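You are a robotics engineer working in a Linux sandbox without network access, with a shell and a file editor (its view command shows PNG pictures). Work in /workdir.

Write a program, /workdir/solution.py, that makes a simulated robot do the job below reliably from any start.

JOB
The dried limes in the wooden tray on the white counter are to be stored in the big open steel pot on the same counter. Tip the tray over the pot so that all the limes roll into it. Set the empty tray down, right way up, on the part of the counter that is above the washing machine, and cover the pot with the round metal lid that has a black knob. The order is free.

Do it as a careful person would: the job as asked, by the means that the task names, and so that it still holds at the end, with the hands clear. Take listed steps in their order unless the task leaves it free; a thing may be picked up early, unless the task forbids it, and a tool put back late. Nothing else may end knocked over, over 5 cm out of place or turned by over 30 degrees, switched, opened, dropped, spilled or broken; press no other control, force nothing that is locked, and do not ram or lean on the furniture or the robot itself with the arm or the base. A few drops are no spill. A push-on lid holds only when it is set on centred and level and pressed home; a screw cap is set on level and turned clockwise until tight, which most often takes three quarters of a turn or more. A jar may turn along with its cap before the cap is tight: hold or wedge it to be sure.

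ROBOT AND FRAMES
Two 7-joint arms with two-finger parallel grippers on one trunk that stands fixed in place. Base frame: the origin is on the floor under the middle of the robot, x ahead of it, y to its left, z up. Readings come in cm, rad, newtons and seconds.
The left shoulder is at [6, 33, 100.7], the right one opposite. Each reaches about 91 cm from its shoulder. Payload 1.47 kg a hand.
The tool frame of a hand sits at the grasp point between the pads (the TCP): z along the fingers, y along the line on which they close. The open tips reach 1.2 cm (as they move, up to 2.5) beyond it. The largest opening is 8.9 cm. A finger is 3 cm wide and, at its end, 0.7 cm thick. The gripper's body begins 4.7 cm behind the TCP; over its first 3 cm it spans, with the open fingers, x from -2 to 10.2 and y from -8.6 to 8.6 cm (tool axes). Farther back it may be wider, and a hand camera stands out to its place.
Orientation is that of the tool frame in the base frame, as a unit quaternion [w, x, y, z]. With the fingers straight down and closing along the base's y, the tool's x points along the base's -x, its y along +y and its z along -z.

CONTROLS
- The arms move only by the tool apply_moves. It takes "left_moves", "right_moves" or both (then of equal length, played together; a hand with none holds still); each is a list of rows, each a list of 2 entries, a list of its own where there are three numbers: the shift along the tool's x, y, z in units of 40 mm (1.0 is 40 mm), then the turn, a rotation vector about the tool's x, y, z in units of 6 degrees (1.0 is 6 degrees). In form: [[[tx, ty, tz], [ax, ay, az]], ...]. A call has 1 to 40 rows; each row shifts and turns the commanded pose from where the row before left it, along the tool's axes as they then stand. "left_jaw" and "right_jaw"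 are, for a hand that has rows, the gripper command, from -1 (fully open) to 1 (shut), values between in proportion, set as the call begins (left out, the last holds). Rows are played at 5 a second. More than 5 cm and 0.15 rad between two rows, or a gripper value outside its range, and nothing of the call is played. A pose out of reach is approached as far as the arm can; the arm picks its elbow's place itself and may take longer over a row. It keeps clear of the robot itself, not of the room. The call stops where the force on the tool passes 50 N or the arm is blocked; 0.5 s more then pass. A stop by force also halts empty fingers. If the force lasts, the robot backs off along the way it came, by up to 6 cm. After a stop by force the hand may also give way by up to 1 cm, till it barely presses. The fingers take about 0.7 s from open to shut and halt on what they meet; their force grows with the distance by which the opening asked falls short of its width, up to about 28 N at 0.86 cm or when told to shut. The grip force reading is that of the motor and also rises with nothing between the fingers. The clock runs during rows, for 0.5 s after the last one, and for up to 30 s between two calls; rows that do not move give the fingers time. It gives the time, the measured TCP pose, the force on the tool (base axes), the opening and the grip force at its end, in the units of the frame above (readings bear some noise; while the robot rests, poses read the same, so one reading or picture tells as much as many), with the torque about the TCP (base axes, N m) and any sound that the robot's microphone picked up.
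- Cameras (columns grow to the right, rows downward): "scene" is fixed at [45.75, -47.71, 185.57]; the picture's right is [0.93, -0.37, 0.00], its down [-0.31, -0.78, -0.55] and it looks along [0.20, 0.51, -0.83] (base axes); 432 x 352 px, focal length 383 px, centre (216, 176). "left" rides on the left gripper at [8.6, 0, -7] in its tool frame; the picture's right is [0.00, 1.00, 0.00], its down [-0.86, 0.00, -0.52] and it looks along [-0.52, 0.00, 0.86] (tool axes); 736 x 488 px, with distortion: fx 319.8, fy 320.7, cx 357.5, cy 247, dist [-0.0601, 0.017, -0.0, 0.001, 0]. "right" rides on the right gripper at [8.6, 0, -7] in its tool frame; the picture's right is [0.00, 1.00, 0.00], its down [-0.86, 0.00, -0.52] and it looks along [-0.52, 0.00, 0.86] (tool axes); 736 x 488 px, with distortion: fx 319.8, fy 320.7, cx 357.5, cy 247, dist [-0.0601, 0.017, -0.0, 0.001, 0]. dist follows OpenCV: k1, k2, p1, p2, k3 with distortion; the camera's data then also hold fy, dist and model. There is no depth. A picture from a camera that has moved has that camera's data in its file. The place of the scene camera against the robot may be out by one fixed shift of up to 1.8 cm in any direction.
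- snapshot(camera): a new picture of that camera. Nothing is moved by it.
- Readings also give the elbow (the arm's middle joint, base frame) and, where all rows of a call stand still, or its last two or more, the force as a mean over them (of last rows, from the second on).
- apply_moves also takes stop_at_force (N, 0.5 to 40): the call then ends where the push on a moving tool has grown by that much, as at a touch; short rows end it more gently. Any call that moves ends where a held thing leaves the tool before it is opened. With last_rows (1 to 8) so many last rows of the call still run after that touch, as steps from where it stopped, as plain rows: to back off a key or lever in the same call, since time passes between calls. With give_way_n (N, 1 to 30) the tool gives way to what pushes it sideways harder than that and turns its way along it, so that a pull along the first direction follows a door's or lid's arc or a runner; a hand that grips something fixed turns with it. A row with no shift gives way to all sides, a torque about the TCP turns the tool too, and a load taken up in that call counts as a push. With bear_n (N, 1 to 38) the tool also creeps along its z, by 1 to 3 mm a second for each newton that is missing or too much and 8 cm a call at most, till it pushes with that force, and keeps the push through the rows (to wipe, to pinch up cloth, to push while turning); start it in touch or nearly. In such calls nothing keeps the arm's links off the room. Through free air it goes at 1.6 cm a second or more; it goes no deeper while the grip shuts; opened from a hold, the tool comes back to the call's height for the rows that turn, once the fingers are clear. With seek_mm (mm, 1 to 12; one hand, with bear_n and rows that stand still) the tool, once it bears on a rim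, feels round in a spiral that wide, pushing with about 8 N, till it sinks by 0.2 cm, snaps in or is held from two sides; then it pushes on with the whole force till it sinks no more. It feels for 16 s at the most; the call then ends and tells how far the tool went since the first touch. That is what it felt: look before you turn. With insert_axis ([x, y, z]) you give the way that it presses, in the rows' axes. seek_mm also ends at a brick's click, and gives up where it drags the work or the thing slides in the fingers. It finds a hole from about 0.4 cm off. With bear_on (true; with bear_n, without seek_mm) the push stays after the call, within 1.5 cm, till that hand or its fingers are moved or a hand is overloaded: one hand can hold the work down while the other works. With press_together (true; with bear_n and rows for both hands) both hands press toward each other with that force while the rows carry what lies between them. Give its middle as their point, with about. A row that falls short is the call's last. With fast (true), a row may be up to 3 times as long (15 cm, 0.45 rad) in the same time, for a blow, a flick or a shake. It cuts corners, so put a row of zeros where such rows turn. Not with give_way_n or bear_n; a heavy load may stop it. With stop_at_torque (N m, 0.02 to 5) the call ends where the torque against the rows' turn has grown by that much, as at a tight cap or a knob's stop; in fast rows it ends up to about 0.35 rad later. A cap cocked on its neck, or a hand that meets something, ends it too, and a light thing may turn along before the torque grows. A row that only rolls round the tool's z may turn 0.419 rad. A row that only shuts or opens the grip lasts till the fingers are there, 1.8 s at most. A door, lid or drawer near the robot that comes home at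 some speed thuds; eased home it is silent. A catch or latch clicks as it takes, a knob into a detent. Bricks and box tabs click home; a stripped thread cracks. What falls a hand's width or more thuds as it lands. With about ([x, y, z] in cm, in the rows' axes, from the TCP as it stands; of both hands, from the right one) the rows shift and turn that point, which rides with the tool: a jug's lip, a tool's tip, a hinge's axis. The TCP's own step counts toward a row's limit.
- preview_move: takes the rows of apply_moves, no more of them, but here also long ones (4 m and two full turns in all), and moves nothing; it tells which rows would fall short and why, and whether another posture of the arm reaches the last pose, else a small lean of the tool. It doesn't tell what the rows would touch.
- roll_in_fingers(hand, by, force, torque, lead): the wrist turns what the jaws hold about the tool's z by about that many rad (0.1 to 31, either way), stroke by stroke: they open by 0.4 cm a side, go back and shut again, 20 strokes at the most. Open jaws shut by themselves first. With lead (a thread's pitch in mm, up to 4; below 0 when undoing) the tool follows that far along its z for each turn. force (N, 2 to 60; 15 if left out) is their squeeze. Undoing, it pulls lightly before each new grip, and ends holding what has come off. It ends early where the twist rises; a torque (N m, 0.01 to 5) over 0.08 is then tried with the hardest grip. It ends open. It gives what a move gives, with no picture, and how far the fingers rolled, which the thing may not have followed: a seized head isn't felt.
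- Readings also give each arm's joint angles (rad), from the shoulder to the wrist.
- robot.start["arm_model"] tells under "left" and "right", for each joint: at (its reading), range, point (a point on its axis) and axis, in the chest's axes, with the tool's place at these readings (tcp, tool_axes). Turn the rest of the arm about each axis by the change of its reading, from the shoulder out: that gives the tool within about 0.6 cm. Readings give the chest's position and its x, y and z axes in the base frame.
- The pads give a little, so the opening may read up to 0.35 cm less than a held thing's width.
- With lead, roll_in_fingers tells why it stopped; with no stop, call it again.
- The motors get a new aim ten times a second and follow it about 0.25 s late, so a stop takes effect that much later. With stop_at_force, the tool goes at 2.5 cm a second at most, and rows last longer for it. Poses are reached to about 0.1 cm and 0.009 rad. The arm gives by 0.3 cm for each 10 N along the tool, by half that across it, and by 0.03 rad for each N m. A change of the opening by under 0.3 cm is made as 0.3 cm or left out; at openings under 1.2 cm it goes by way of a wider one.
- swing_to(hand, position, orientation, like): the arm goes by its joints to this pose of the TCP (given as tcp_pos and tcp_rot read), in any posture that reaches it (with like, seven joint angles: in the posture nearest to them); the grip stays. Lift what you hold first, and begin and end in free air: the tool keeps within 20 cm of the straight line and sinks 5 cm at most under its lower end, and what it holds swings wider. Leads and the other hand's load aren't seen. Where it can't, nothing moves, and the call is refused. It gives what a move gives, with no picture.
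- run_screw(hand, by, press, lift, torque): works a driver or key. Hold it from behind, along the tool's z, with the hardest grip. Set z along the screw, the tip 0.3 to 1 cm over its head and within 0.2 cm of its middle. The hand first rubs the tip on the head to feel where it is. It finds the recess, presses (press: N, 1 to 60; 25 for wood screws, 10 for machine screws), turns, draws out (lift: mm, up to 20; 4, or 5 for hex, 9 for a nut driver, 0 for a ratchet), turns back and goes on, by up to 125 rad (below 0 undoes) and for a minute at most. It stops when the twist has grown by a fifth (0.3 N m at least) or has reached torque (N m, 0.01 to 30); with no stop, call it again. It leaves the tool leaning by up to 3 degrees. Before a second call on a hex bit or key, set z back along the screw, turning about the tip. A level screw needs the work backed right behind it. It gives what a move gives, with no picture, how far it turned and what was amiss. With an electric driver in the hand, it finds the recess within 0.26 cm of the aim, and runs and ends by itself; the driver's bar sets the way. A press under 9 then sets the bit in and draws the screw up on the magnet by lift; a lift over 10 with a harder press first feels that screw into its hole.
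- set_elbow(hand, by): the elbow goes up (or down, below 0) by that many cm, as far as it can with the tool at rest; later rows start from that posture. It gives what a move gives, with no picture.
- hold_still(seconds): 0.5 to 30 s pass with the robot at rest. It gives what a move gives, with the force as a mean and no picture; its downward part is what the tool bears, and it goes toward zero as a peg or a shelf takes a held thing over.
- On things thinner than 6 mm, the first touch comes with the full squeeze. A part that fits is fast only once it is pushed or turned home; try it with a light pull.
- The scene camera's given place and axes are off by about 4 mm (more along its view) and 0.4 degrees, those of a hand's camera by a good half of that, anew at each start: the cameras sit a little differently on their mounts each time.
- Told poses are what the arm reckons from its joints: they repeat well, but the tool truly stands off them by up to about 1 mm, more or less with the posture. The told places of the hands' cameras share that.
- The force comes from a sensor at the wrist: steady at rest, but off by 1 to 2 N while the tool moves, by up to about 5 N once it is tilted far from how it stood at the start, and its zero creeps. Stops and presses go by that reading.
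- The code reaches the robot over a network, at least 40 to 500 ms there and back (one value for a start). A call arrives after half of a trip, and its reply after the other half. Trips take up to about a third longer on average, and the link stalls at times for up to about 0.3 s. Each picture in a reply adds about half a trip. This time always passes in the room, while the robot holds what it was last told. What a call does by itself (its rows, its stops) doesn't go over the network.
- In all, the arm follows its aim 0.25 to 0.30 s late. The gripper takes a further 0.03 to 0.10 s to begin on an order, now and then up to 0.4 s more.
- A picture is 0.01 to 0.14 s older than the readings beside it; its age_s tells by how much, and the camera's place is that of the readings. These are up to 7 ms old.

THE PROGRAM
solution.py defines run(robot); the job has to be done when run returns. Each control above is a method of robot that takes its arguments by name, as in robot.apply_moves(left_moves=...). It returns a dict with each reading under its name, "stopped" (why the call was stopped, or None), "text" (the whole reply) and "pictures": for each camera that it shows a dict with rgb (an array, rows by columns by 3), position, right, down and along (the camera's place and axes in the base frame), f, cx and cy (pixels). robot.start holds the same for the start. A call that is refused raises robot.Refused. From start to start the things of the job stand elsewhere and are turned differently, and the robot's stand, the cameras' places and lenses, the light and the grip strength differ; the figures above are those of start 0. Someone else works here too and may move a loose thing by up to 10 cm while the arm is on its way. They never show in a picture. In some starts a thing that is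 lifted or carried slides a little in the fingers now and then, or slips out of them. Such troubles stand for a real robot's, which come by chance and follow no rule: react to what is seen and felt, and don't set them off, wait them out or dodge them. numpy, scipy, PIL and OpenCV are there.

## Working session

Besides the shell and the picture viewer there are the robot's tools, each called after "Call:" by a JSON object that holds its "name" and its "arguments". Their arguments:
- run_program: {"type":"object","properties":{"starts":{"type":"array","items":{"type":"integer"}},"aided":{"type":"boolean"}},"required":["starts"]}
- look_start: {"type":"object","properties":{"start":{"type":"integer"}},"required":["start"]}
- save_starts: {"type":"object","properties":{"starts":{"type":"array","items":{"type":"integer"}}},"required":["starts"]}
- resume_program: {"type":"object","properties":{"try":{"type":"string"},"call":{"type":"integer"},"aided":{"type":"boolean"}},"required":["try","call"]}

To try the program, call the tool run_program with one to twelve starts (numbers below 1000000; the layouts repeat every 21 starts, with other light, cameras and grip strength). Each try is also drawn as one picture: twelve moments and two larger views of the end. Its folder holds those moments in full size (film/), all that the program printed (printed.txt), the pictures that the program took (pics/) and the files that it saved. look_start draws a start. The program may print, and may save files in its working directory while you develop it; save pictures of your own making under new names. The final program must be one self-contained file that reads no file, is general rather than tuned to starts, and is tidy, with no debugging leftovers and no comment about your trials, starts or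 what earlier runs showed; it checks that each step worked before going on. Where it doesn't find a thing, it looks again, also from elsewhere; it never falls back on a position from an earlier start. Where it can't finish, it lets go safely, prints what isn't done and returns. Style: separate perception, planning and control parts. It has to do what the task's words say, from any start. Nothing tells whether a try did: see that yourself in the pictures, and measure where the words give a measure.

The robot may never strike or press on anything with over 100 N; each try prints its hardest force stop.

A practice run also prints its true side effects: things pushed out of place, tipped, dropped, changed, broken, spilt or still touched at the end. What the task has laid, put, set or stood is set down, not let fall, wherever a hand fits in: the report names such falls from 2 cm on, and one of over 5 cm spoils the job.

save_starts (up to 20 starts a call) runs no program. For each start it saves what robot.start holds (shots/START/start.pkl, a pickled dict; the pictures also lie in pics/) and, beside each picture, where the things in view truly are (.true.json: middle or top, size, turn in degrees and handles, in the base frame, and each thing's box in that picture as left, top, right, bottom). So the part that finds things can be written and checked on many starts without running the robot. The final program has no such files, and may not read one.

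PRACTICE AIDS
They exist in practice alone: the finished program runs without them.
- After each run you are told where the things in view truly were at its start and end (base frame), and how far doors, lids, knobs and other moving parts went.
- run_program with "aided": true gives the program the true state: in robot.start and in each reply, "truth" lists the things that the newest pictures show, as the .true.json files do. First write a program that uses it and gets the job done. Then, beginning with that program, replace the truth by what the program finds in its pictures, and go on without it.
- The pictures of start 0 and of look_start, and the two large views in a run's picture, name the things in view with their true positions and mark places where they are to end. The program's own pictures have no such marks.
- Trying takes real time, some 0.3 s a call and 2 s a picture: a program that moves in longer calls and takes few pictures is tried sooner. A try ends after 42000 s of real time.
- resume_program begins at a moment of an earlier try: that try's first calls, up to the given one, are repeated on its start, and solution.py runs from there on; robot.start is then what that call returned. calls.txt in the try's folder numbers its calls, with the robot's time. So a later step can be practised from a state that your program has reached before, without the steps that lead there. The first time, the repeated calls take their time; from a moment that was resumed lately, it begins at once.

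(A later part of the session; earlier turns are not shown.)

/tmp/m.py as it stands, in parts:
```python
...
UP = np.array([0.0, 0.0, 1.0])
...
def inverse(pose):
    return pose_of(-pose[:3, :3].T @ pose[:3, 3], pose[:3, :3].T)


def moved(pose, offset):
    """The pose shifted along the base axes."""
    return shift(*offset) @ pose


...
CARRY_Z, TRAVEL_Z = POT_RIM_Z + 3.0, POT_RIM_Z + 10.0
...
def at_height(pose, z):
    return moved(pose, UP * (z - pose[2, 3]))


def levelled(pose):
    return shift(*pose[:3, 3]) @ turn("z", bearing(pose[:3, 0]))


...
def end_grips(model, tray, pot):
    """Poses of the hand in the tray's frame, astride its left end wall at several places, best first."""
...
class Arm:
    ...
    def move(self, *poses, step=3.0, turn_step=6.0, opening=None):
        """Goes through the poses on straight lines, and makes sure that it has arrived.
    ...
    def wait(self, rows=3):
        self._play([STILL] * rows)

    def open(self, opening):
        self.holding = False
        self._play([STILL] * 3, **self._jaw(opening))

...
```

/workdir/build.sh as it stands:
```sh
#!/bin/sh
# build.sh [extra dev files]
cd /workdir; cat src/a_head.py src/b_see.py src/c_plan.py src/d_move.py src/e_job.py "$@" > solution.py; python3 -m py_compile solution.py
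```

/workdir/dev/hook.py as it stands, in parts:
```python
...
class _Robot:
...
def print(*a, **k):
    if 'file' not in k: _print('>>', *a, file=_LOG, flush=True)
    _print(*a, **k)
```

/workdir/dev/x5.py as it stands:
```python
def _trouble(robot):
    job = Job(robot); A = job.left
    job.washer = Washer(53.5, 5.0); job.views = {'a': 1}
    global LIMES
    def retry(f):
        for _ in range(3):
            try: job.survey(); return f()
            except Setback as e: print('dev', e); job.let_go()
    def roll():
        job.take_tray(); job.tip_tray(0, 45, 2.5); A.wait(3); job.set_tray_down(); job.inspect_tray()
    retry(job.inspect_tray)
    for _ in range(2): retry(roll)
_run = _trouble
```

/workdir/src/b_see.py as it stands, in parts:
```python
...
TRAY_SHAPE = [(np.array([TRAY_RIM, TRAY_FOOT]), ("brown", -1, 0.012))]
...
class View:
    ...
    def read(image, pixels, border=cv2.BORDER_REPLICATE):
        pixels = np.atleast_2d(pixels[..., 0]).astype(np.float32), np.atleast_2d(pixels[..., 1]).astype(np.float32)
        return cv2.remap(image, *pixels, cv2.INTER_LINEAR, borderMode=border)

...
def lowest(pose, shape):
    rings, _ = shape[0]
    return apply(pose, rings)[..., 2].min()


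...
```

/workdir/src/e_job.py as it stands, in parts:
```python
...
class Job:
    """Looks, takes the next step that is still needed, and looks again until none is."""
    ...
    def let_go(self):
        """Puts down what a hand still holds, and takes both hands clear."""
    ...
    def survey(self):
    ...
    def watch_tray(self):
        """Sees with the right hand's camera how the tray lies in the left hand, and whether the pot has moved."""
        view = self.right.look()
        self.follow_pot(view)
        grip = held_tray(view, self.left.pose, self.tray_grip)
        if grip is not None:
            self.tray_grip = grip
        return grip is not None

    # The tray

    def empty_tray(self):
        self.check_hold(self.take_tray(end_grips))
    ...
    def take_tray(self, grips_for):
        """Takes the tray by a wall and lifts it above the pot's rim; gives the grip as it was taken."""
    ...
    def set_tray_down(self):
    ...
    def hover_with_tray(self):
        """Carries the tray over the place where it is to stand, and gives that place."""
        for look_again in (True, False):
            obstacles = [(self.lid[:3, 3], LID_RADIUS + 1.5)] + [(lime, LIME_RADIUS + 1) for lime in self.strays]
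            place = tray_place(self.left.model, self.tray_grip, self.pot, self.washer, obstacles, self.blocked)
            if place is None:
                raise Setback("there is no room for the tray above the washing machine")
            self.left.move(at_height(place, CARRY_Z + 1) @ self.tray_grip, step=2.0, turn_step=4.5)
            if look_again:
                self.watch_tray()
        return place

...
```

```bash
cd /workdir; cat > dev/x9.py <<'E'

import os, re
def run(robot):
    job = Job(_Robot(robot)); n = int(re.search(r'start(\d+)', os.getcwd()).group(1))
    lift = (1.8, 2.2, 2.5)[n % 3]; print(lift)
    def shallow(*a):
        for g in end_grips(*a): yield moved(g, UP * lift)
    job.survey()
    try:
        job.take_tray(shallow); job.left.wait(10); job.set_tray_down()
    except job.failures as e: print('early', e)
    print('blocked', job.blocked)
    job.let_go()
E
./build.sh dev/hook.py dev/x9.py
```

```text
(no output)
```

Call:
{"name": "run_program", "arguments": {"starts": [3,4,5], "aided": true}}

```text
start 3: the program ran to its end; ended at 58 s after 25 calls; force stops 0; side effects: festive pot was pushed out of place; picture: runs/051_start3/film.png
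truly, at the start (base frame, cm): dried lime tray middle [71.0, 28.0, 89.5], turned 0.0 degrees; festive pot middle [77.0, 0.0, 94.0], turned 0.0 degrees; dried lime middle [78.0, 36.8, 89.0], turned 179.0 degrees; dried lime middle [69.0, 36.3, 88.8], turned 74.0 degrees; dried lime middle [63.6, 38.0, 89.1], turned -167.0 degrees; dried lime middle [73.8, 31.8, 89.1], turned 144.0 degrees; dried lime middle [69.6, 31.4, 88.8], turned -17.0 degrees; dried lime middle [64.3, 33.9, 88.8], turned 133.0 degrees; dried lime middle [78.0, 27.5, 89.3], turned 171.0 degrees; dried lime middle [73.8, 28.3, 89.1], turned -108.0 degrees; dried lime middle [69.0, 28.1, 89.3], turned -174.0 degrees; dried lime middle [63.7, 27.1, 88.9], turned 157.0 degrees; dried lime middle [77.7, 23.2, 89.3], turned -6.0 degrees; dried lime middle [72.1, 23.4, 88.9], turned -91.0 degrees; dried lime middle [69.6, 23.4, 88.8], turned -140.0 degrees; dried lime middle [64.2, 24.2, 88.9], turned -179.0 degrees
truly, at the end (base frame, cm): dried lime tray middle [74.3, 23.8, 89.5], turned 94.0 degrees; festive pot middle [80.9, -3.4, 94.0], turned -11.0 degrees; dried lime middle [66.9, 30.0, 89.0], turned -85.0 degrees; dried lime middle [66.5, 21.2, 88.8], turned 169.0 degrees; dried lime middle [65.4, 15.7, 89.1], turned -71.0 degrees; dried lime middle [71.8, 26.2, 89.1], turned -120.0 degrees; dried lime middle [71.7, 21.9, 88.8], turned 76.0 degrees; dried lime middle [69.7, 16.2, 88.9], turned -145.0 degrees; dried lime middle [74.7, 30.7, 89.3], turned -97.0 degrees; dried lime middle [75.0, 26.8, 89.3], turned -17.0 degrees; dried lime middle [78.3, 22.3, 89.3], turned -75.0 degrees; dried lime middle [76.9, 17.1, 88.9], turned -112.0 degrees; dried lime middle [79.4, 30.8, 89.3],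 turned 88.0 degrees; dried lime middle [79.7, 25.3, 88.9], turned 15.0 degrees; dried lime middle [81.8, 22.5, 88.8], turned -49.0 degrees; dried lime middle [80.6, 17.4, 88.9], turned -79.0 degrees
1.8
blocked []

start 4: the program ran to its end; ended at 38 s after 18 calls; force stops 0; side effects: none; picture: runs/051_start4/film.png
truly, at the start (base frame, cm): dried lime tray middle [71.0, 28.0, 89.5], turned 0.0 degrees; festive pot middle [77.0, 0.0, 94.0], turned 0.0 degrees; dried lime middle [78.0, 36.8, 89.0], turned 179.0 degrees; dried lime middle [69.0, 36.3, 88.8], turned 74.0 degrees; dried lime middle [63.6, 38.0, 89.1], turned -167.0 degrees; dried lime middle [73.8, 31.8, 89.1], turned 144.0 degrees; dried lime middle [69.6, 31.4, 88.8], turned -17.0 degrees; dried lime middle [64.3, 33.9, 88.8], turned 133.0 degrees; dried lime middle [78.0, 27.5, 89.3], turned 171.0 degrees; dried lime middle [73.8, 28.3, 89.1], turned -108.0 degrees; dried lime middle [69.0, 28.1, 89.3], turned -174.0 degrees; dried lime middle [63.7, 27.1, 88.9], turned 157.0 degrees; dried lime middle [77.7, 23.2, 89.3], turned -6.0 degrees; dried lime middle [72.1, 23.4, 88.9], turned -91.0 degrees; dried lime middle [69.6, 23.4, 88.8], turned -140.0 degrees; dried lime middle [64.2, 24.2, 88.9], turned -179.0 degrees
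truly, at the end (base frame, cm): dried lime tray middle [71.2, 30.8, 89.5], turned 6.0 degrees; festive pot middle [77.0, 0.0, 94.0], turned 0.0 degrees; dried lime middle [77.7, 24.7, 89.0], turned -79.0 degrees; dried lime middle [68.7, 26.2, 89.0], turned -112.0 degrees; dried lime middle [64.9, 29.7, 89.0], turned -79.0 degrees; dried lime middle [73.8, 25.1, 89.1], turned -153.0 degrees; dried lime middle [70.8, 24.3, 88.8], turned -85.0 degrees; dried lime middle [65.6, 25.7, 88.9], turned 38.0 degrees; dried lime middle [80.9, 25.0, 89.3], turned 163.0 degrees; dried lime middle [76.4, 21.8, 88.9], turned 92.0 degrees; dried lime middle [67.3, 23.0, 89.6], turned -133.0 degrees; dried lime middle [62.9, 23.4, 88.9], turned 155.0 degrees; dried lime middle [79.8, 22.2, 89.3], turned -35.0 degrees; dried lime middle [73.0, 21.9, 88.9], turned -106.0 degrees; dried lime middle [69.4, 21.8, 88.8], turned -95.0 degrees; dried lime middle [64.7, 21.3, 89.2], turned -135.0 degrees
2.2
early what the left hand held has slipped out
blocked []

start 5: the program ran to its end; ended at 40 s after 17 calls; force stops 0; side effects: none; picture: runs/051_start5/film.png
truly, at the start (base frame, cm): dried lime tray middle [71.0, 33.0, 89.5], turned 0.0 degrees; festive pot middle [77.0, 5.0, 94.0], turned 0.0 degrees; dried lime middle [78.0, 41.8, 89.0], turned 179.0 degrees; dried lime middle [69.0, 41.3, 88.8], turned 74.0 degrees; dried lime middle [63.6, 43.0, 89.1], turned -167.0 degrees; dried lime middle [73.8, 36.8, 89.1], turned 144.0 degrees; dried lime middle [69.6, 36.4, 88.8], turned -17.0 degrees; dried lime middle [64.3, 38.9, 88.8], turned 133.0 degrees; dried lime middle [78.0, 32.5, 89.3], turned 171.0 degrees; dried lime middle [73.8,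 33.3, 89.1], turned -108.0 degrees; dried lime middle [69.0, 33.1, 89.3], turned -174.0 degrees; dried lime middle [63.7, 32.1, 88.9], turned 157.0 degrees; dried lime middle [77.7, 28.2, 89.3], turned -6.0 degrees; dried lime middle [72.1, 28.4, 88.9], turned -91.0 degrees; dried lime middle [69.6, 28.4, 88.8], turned -140.0 degrees; dried lime middle [64.2, 29.2, 88.9], turned -179.0 degrees
truly, at the end (base frame, cm): dried lime tray middle [71.5, 34.2, 89.5], turned 19.0 degrees; festive pot middle [77.0, 5.0, 94.0], turned 0.0 degrees; dried lime middle [81.2, 29.7, 89.0], turned -151.0 degrees; dried lime middle [70.9, 28.8, 88.8], turned 65.0 degrees; dried lime middle [64.6, 25.3, 89.3], turned 114.0 degrees; dried lime middle [74.4, 28.7, 89.2], turned -112.0 degrees; dried lime middle [72.7, 26.4, 88.9], turned 38.0 degrees; dried lime middle [67.9, 29.2, 88.8], turned 137.0 degrees; dried lime middle [81.2, 27.4, 89.6], turned -141.0 degrees; dried lime middle [77.3, 27.5, 88.9], turned 111.0 degrees; dried lime middle [70.0, 25.8, 89.1], turned 176.0 degrees; dried lime middle [66.5, 26.7, 88.9], turned 122.0 degrees; dried lime middle [83.5, 26.6, 89.4], turned 86.0 degrees; dried lime middle [76.0, 23.5, 88.9], turned -74.0 degrees; dried lime middle [74.2, 24.5, 88.9], turned -130.0 degrees; dried lime middle [67.4, 23.5, 88.9], turned -126.0 degrees
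2.5
early what the left hand held has slipped out
blocked []
```

```bash
cd /workdir && sed -n '/^1[01] apply/,$p' runs/051_start3/log.txt | sed -e 's/| z.*//' -e 's/ q .* w / w /' | cut -c1-160; python3 - <<'E'
import glob,cv2,numpy as np
R=sorted(glob.glob('runs/051_start3/pics/*_right.png'))[2:4]
ims=[cv2.resize(cv2.imread(p)[60:400,170:510],(510,510),interpolation=cv2.INTER_CUBIC) for p in R]
F=sorted(glob.glob('runs/051_start3/film/*.png')); print([f.split('/')[-1] for f in F])
fs=[cv2.resize(cv2.imread(f),(340,277)) for f in F[4:10]]
cv2.imwrite('v/a.png',np.vstack([np.hstack(ims),np.hstack(fs[:3]),np.hstack(fs[3:])]))
E
```

```text
10 apply l 5 left_jaw=1.00 t 23.5 [70.55, 41.03, 92.49] f [-0.41, 0.3, 0.64] w 0.27  
11 apply l 4 t 25.1 [70.54, 41.04, 93.98] f [0.4, -0.3, -3.8] w 0.36  
12 apply l 12 t 28.3 [70.49, 41.29, 108.46] f [-0.1, 0.2, -4.2] w 0.53  
13 snap right ('tray', [71.1, 28.2, 103.7], 1.0, 8) (' pot', [77.0, 0.0, 94.0], 0.0, 0)
     find_pot [77.13, 0.45, 100.5] yaw 3.0 tilt 0.0 
     held_tray [0.08, 13.17, 5.35] yaw 0.4 tilt 152.0 
14 apply l 10 t 31.4 [70.5, 41.25, 108.49] f [-0.16, 0.0, -3.86] w 0.53  
     tray_place [73.5, 25.4, 87.5] yaw 90.0 tilt 0.0 
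15 apply l 20 t 36.4 [60.3, 25.44, 109.85] f [0.4, -0.1, -3.7] w 0.77  
16 snap right ('tray', [73.7, 25.4, 104.8], 87.0, 9) (' pot', [80.9, -3.4, 94.0], -11.0, 0)
     find_pot [81.0, -2.89, 100.5] yaw -9.0 tilt 0.0 
     held_tray [0.01, 13.17, 4.81] yaw 10.2 tilt 149.8 
     tray_place [73.5, 22.4, 87.5] yaw 90.0 tilt 0.0 
17 apply l 3 t 38.4 [60.32, 22.36, 109.28] f [0.5, -0.2, -3.9] w 0.8  
18 apply l 10 t 41.2 [60.4, 22.48, 94.78] f [0.3, 0.2, -4.3] w 0.83  
19 apply l 11 stop_at_force=6.00 t 43.6 [60.41, 22.43, 92.55] f [0.0, -0.2, -1.8] w 0.77 stopped in row 8 (left hand): the force on the tool changed  
20 apply l 3 left_jaw=0.50 t 45.1 [60.46, 22.43, 92.55] f [0.08, 0.13, -0.3] w 2.19  
21 apply l 3 t 46.5 [60.45, 22.36, 98.57] f [0.3, 0.5, 0.2] w 2.19  
>> blocked []
22 apply l 4 t 48.0 [60.42, 22.43, 110.36] f [0.5, -0.2, -0.4] w 2.19  
23 apply l 16 left_jaw=-1.00 t 52.0 [45.75, 32.99, 120.92] f [0.9, -0.5, -0.2] w 8.87  
24 swing l 0 t 53.9 [45.8, 33.0, 120.88] f [0.4, -0.3, -0.1] w 8.87  
25 apply r 13 right_jaw=-1.00 t 57.5 [48.81, -13.98, 120.99] f [-0.3, -0.3, 0.4] w 8.87  
['00_0s.png', '01_8s.png', '02_17s.png', '03_17s.png', '04_23s.png', '05_28s.png', '06_36s.png', '07_44s.png', '08_52s.png', '09_52s.png', '10_57s.png', '11_58s.png']
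```

View /workdir/v/a.png

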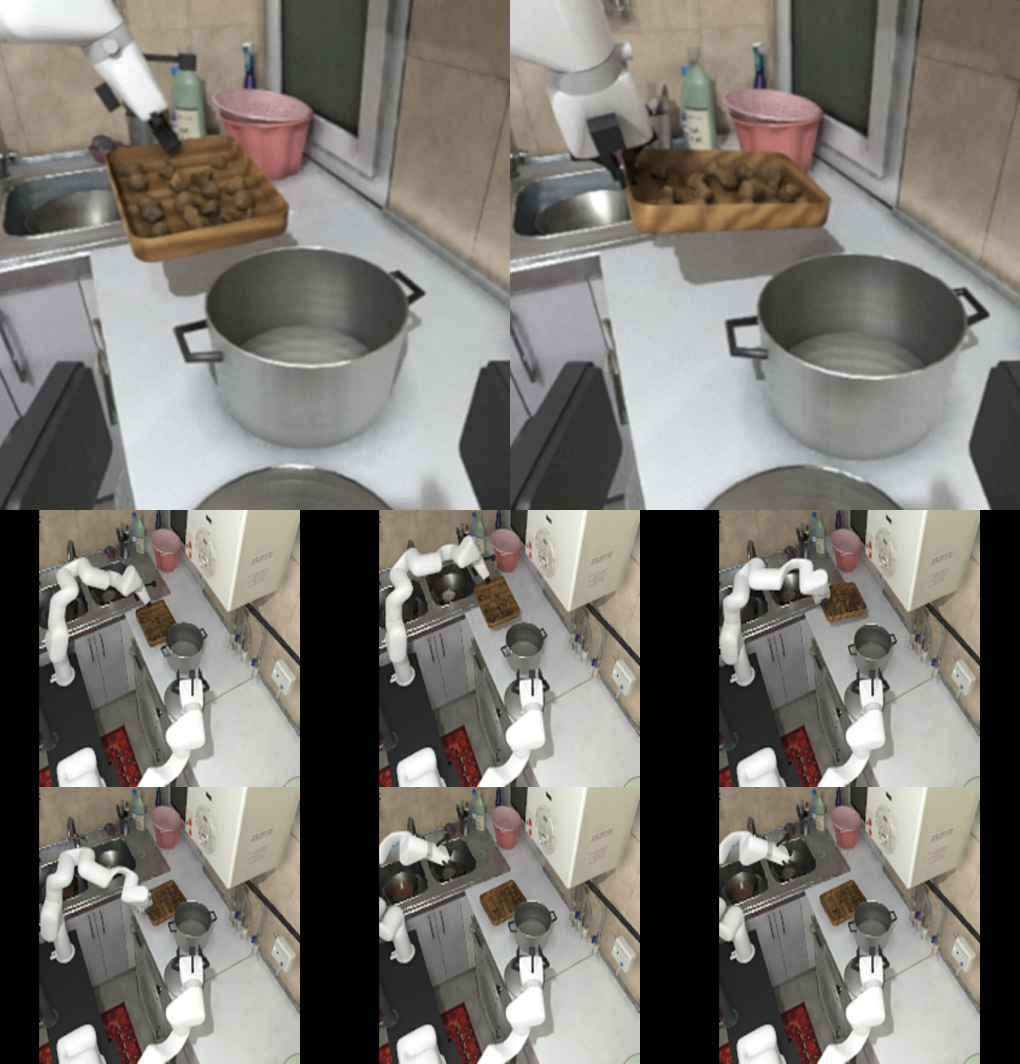

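```bash
cd /workdir && python3 - <<'E'
def sub(path, old, new):
    s=open(path).read(); assert s.count(old)==1,(path,old[:50],s.count(old)); open(path,'w').write(s.replace(old,new))
J='src/e_job.py'
sub(J,'''        """Sees with the right hand's camera how the tray lies in the left hand, and whether the pot has moved."""
''','''        """Sees with the right hand's camera how the tray lies in the left hand, and whether the pot has moved.

        A tray that hangs too low to pass over the pot is raised and levelled where it is.
        """
''')
sub(J,'''            self.tray_grip = grip
        return grip is not None
''','''            self.tray_grip = grip
            tray = self.left.pose @ inverse(grip)
            if lowest(tray, TRAY_SHAPE) < CARRY_Z - 1:
                self.left.move(at_height(levelled(tray), CARRY_Z + 1) @ grip, step=1.6, turn_step=3.0)
        return grip is not None
''')
sub(J,'''        for look_again in (True, False):
''','''        for _ in range(2):
            self.watch_tray()
''')
sub(J,'''            if look_again:
                self.watch_tray()
''','')
E
sed -i 's/(1.8, 2.2, 2.5)/(1.8, 1.95, 1.6)/' dev/x9.py; ./build.sh dev/hook.py dev/x9.py
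```

```text
(no output)
```

Call:
{"name": "run_program", "arguments": {"starts": [3,4,5], "aided": true}}

```text
start 3: the program ran to its end; ended at 37 s after 16 calls; force stops 0; side effects: dried lime tray was dropped, not set down; picture: runs/052_start3/film.png
truly, at the start (base frame, cm): dried lime tray middle [71.0, 28.0, 89.5], turned 0.0 degrees; festive pot middle [77.0, 0.0, 94.0], turned 0.0 degrees; dried lime middle [78.0, 36.8, 89.0], turned 179.0 degrees; dried lime middle [69.0, 36.3, 88.8], turned 74.0 degrees; dried lime middle [63.6, 38.0, 89.1], turned -167.0 degrees; dried lime middle [73.8, 31.8, 89.1], turned 144.0 degrees; dried lime middle [69.6, 31.4, 88.8], turned -17.0 degrees; dried lime middle [64.3, 33.9, 88.8], turned 133.0 degrees; dried lime middle [78.0, 27.5, 89.3], turned 171.0 degrees; dried lime middle [73.8, 28.3, 89.1], turned -108.0 degrees; dried lime middle [69.0, 28.1, 89.3], turned -174.0 degrees; dried lime middle [63.7, 27.1, 88.9], turned 157.0 degrees; dried lime middle [77.7, 23.2, 89.3], turned -6.0 degrees; dried lime middle [72.1, 23.4, 88.9], turned -91.0 degrees; dried lime middle [69.6, 23.4, 88.8], turned -140.0 degrees; dried lime middle [64.2, 24.2, 88.9], turned -179.0 degrees
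truly, at the end (base frame, cm): dried lime tray middle [70.5, 37.0, 89.5], turned -2.0 degrees; festive pot middle [77.0, 0.0, 94.0], turned 0.0 degrees; dried lime middle [78.0, 34.0, 89.0], turned -173.0 degrees; dried lime middle [67.0, 32.0, 88.8], turned 19.0 degrees; dried lime middle [67.3, 35.5, 89.1], turned -51.0 degrees; dried lime middle [73.4, 34.2, 89.1], turned 174.0 degrees; dried lime middle [67.1, 29.1, 89.0], turned 79.0 degrees; dried lime middle [64.1, 31.0, 89.8], turned -80.0 degrees; dried lime middle [78.3, 31.2, 89.0], turned -163.0 degrees; dried lime middle [74.2, 31.1, 88.9], turned 124.0 degrees; dried lime middle [66.2, 25.6, 88.9], turned -168.0 degrees; dried lime middle [61.0, 29.0, 89.0], turned -143.0 degrees; dried lime middle [76.5, 27.9, 89.3], turned -31.0 degrees; dried lime middle [72.0, 28.9, 89.0], turned -71.0 degrees; dried lime middle [69.6, 28.7, 88.9], turned -104.0 degrees; dried lime middle [64.5, 28.3, 89.3], turned -144.0 degrees
1.8
early what the left hand held has slipped out
blocked []

start 4: the program ran to its end; ended at 34 s after 16 calls; force stops 0; side effects: none; picture: runs/052_start4/film.png
truly, at the start (base frame, cm): dried lime tray middle [71.0, 28.0, 89.5], turned 0.0 degrees; festive pot middle [77.0, 0.0, 94.0], turned 0.0 degrees; dried lime middle [78.0, 36.8, 89.0], turned 179.0 degrees; dried lime middle [69.0, 36.3, 88.8], turned 74.0 degrees; dried lime middle [63.6, 38.0, 89.1], turned -167.0 degrees; dried lime middle [73.8, 31.8, 89.1], turned 144.0 degrees; dried lime middle [69.6, 31.4, 88.8], turned -17.0 degrees; dried lime middle [64.3, 33.9, 88.8], turned 133.0 degrees; dried lime middle [78.0, 27.5, 89.3], turned 171.0 degrees; dried lime middle [73.8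, 28.3, 89.1], turned -108.0 degrees; dried lime middle [69.0, 28.1, 89.3], turned -174.0 degrees; dried lime middle [63.7, 27.1, 88.9], turned 157.0 degrees; dried lime middle [77.7, 23.2, 89.3], turned -6.0 degrees; dried lime middle [72.1, 23.4, 88.9], turned -91.0 degrees; dried lime middle [69.6, 23.4, 88.8], turned -140.0 degrees; dried lime middle [64.2, 24.2, 88.9], turned -179.0 degrees
truly, at the end (base frame, cm): dried lime tray middle [71.0, 32.8, 89.5], turned 2.0 degrees; festive pot middle [77.0, 0.0, 94.0], turned 0.0 degrees; dried lime middle [78.0, 26.5, 89.0], turned -85.0 degrees; dried lime middle [67.1, 24.7, 88.8], turned 39.0 degrees; dried lime middle [67.6, 27.8, 89.0], turned 92.0 degrees; dried lime middle [74.0, 26.1, 89.2], turned -143.0 degrees; dried lime middle [70.2, 26.7, 88.8], turned -18.0 degrees; dried lime middle [65.0, 29.1, 88.9], turned 79.0 degrees; dried lime middle [79.8, 24.5, 89.0], turned -119.0 degrees; dried lime middle [76.2, 23.7, 88.9], turned 81.0 degrees; dried lime middle [66.7, 21.3, 89.3], turned -69.0 degrees; dried lime middle [64.1, 26.1, 88.9], turned 143.0 degrees; dried lime middle [80.4, 21.4, 89.3], turned -73.0 degrees; dried lime middle [71.7, 22.9, 88.9], turned -97.0 degrees; dried lime middle [69.7, 24.0, 88.9], turned -152.0 degrees; dried lime middle [63.2, 23.8, 88.9], turned -154.0 degrees
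1.95
early what the left hand held has slipped out
blocked []

start 5: the program ran to its end; ended at 62 s after 27 calls; force stops 0; side effects: none; picture: runs/052_start5/film.png
truly, at the start (base frame, cm): dried lime tray middle [71.0, 33.0, 89.5], turned 0.0 degrees; festive pot middle [77.0, 5.0, 94.0], turned 0.0 degrees; dried lime middle [78.0, 41.8, 89.0], turned 179.0 degrees; dried lime middle [69.0, 41.3, 88.8], turned 74.0 degrees; dried lime middle [63.6, 43.0, 89.1], turned -167.0 degrees; dried lime middle [73.8, 36.8, 89.1], turned 144.0 degrees; dried lime middle [69.6, 36.4, 88.8], turned -17.0 degrees; dried lime middle [64.3, 38.9, 88.8], turned 133.0 degrees; dried lime middle [78.0, 32.5, 89.3], turned 171.0 degrees; dried lime middle [73.8, 33.3, 89.1], turned -108.0 degrees; dried lime middle [69.0, 33.1, 89.3], turned -174.0 degrees; dried lime middle [63.7, 32.1, 88.9], turned 157.0 degrees; dried lime middle [77.7, 28.2, 89.3], turned -6.0 degrees; dried lime middle [72.1, 28.4, 88.9], turned -91.0 degrees; dried lime middle [69.6, 28.4, 88.8], turned -140.0 degrees; dried lime middle [64.2, 29.2, 88.9], turned -179.0 degrees
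truly, at the end (base frame, cm): dried lime tray middle [73.2, 31.4, 89.5], turned 94.0 degrees; festive pot middle [77.0, 5.0, 94.0], turned 0.0 degrees; dried lime middle [64.3, 37.8, 89.0], turned -87.0 degrees; dried lime middle [65.2, 28.9, 88.8], turned 169.0 degrees; dried lime middle [63.9, 23.5, 89.1], turned -80.0 degrees; dried lime middle [69.4, 33.9, 89.1], turned -120.0 degrees; dried lime middle [69.9, 29.6, 88.8], turned 76.0 degrees; dried lime middle [68.0, 24.6, 88.8], turned -122.0 degrees; dried lime middle [73.5, 38.4, 89.3], turned -95.0 degrees; dried lime middle [74.0, 34.3, 89.2], turned -12.0 degrees; dried lime middle [76.3, 29.2, 89.4], turned -79.0 degrees; dried lime middle [75.0, 24.7, 88.9], turned -115.0 degrees; dried lime middle [77.8, 38.4, 89.3], turned 88.0 degrees; dried lime middle [78.2, 33.0, 88.9], turned 8.0 degrees; dried lime middle [79.4, 30.1, 88.8], turned -52.0 degrees; dried lime middle [78.3, 24.8, 88.9], turned -77.0 degrees
1.6
blocked []
```

```bash
cd /workdir && cat build.sh && wc -l src/*.py && ls runs | tail -12
```

```text
#!/bin/sh
# build.sh [extra dev files]
cd /workdir; cat src/a_head.py src/b_see.py src/c_plan.py src/d_move.py src/e_job.py "$@" > solution.py; python3 -m py_compile solution.py
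  128 src/a_head.py
  376 src/b_see.py
  250 src/c_plan.py
   96 src/d_move.py
  414 src/e_job.py
 1264 total
049_start14
049_start17
049_start2
049_start20
049_start7
050_start2
051_start3
051_start4
051_start5
052_start3
052_start4
052_start5
```

```bash
cd /workdir && cat runs/052_start3/log.txt | head -120
```

```text
>> 1.8
1 swing r 0 t 4.2 [48.81, -14.02, 120.95] f [-0.1, -0.3, -0.1] q -0.1 -0.7 0.5 2.3 -0.1 0.5 0.5 w 8.87  
2 swing l 0 t 7.8 [45.78, 33.06, 120.9] f [0.5, -0.3, 0.0] q 0.0 -0.9 -0.0 2.5 -0.0 0.5 0.0 w 8.87  
3 snap left ('tray', [71.0, 28.0, 89.5], 0.0, 0) (' pot', [77.0, 0.0, 94.0], 0.0, 0)
4 snap right ('tray', [71.0, 28.0, 89.5], 0.0, 0) (' pot', [77.0, 0.0, 94.0], 0.0, 0)
     find_washer Washer(front=np.float64(53.0), middle=np.float64(-0.5999999999997385)) 
     find_lid [65.71, -22.23, 87.5] yaw 0.0 tilt 0.0 | z87.28 [-0.09, -0.03, -0.22, 0.0, 0.0, 0.0] s0.97 v0.96
     find_pot [77.17, 0.08, 100.5] yaw 0.0 tilt 0.0 | z100.30 [0.17, 0.28, -0.2, 0.0, 0.0, 0.0] s0.89 v1.00
     fit_tray [70.95, 27.87, 87.5] yaw 0.0 tilt 0.0 | z78.97 [5.45, -0.37, -8.53, 0.0, 0.0, 0.06] s0.46 v1.00
     find_strays [] 
     find_strays [] 
5 apply r 13 right_jaw=-1.00 t 12.6 [59.88, -33.65, 123.16] f [-0.9, -0.4, 0.3] q 1.6 -1.3 -1.2 1.9 0.1 0.8 -1.2 w 8.87  
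6 apply l 13 left_jaw=0.50 t 16.8 [70.45, 41.22, 101.63] f [-0.1, -0.4, 0.1] q 0.0 0.3 -0.2 1.7 0.2 0.7 -0.2 w 2.16  
7 snap left ('tray', [71.0, 28.0, 89.5], 0.0, 0) (' pot', [77.0, 0.0, 94.0], 0.0, 0)
     fit_tray [71.08, 27.84, 87.5] yaw 0.2 tilt 0.0 | z87.45 [0.12, -0.02, -0.05, 0.0, 0.0, 0.17] s1.00 v0.61
8 apply l 2 t 18.3 [70.49, 41.12, 97.26] f [0.0, 0.0, -0.3] q 0.0 0.3 -0.2 1.8 0.2 0.6 -0.3 w 2.16  
9 apply l 11 stop_at_force=5.00 t 21.2 [70.45, 41.13, 92.6] f [-0.1, -0.1, 0.1] q -0.0 0.4 -0.1 1.8 0.2 0.5 -0.3 w 2.16  
10 apply l 5 left_jaw=1.00 t 23.2 [70.43, 41.14, 92.61] f [-0.19, 0.22, 0.52] q -0.0 0.4 -0.1 1.8 0.2 0.5 -0.3 w 0.27  
11 apply l 4 t 24.9 [70.42, 41.09, 94.04] f [0.5, 0.0, -3.4] q 0.0 0.4 -0.1 1.8 0.2 0.5 -0.3 w 0.36  
12 apply l 12 t 28.0 [70.44, 41.32, 108.69] f [0.2, -0.3, -3.5] q -0.0 0.3 -0.2 1.5 0.1 0.9 -0.2 w 0.71  
13 snap right ('tray', [71.2, 28.7, 102.0], 1.0, 16) (' pot', [77.0, 0.0, 94.0], 0.0, 0)
     find_pot [77.13, 0.5, 100.5] yaw 3.0 tilt 0.0 | z100.21 [0.13, -0.1, -0.29, 0.0, 0.0, 0.0] s1.00 v1.00
     held_tray [-0.71, 13.3, 5.64] yaw 8.5 tilt 152.1 | z99.99 [18.9, -12.47, 0.04, -1.33, 0.67] s0.47 v1.00
14 apply l 6 t 30.6 [70.84, 43.38, 110.13] f [0.7, -0.1, -0.6] q -0.2 0.4 -0.1 1.3 0.5 1.2 -0.3 w 0.0 stopped in row 6 (left hand): the held thing left the tool;  
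>> early what the left hand held has slipped out
>> blocked []
15 apply l 10 left_jaw=-1.00 t 33.3 [45.74, 33.09, 120.93] f [0.9, -0.1, -0.4] q -0.2 -0.9 0.1 2.5 0.2 0.6 -0.2 w 8.87  
16 apply r 13 right_jaw=-1.00 t 36.7 [48.76, -14.13, 120.86] f [0.1, -0.6, 0.4] q -0.1 -0.7 0.5 2.3 -0.1 0.5 0.5 w 8.87  
```

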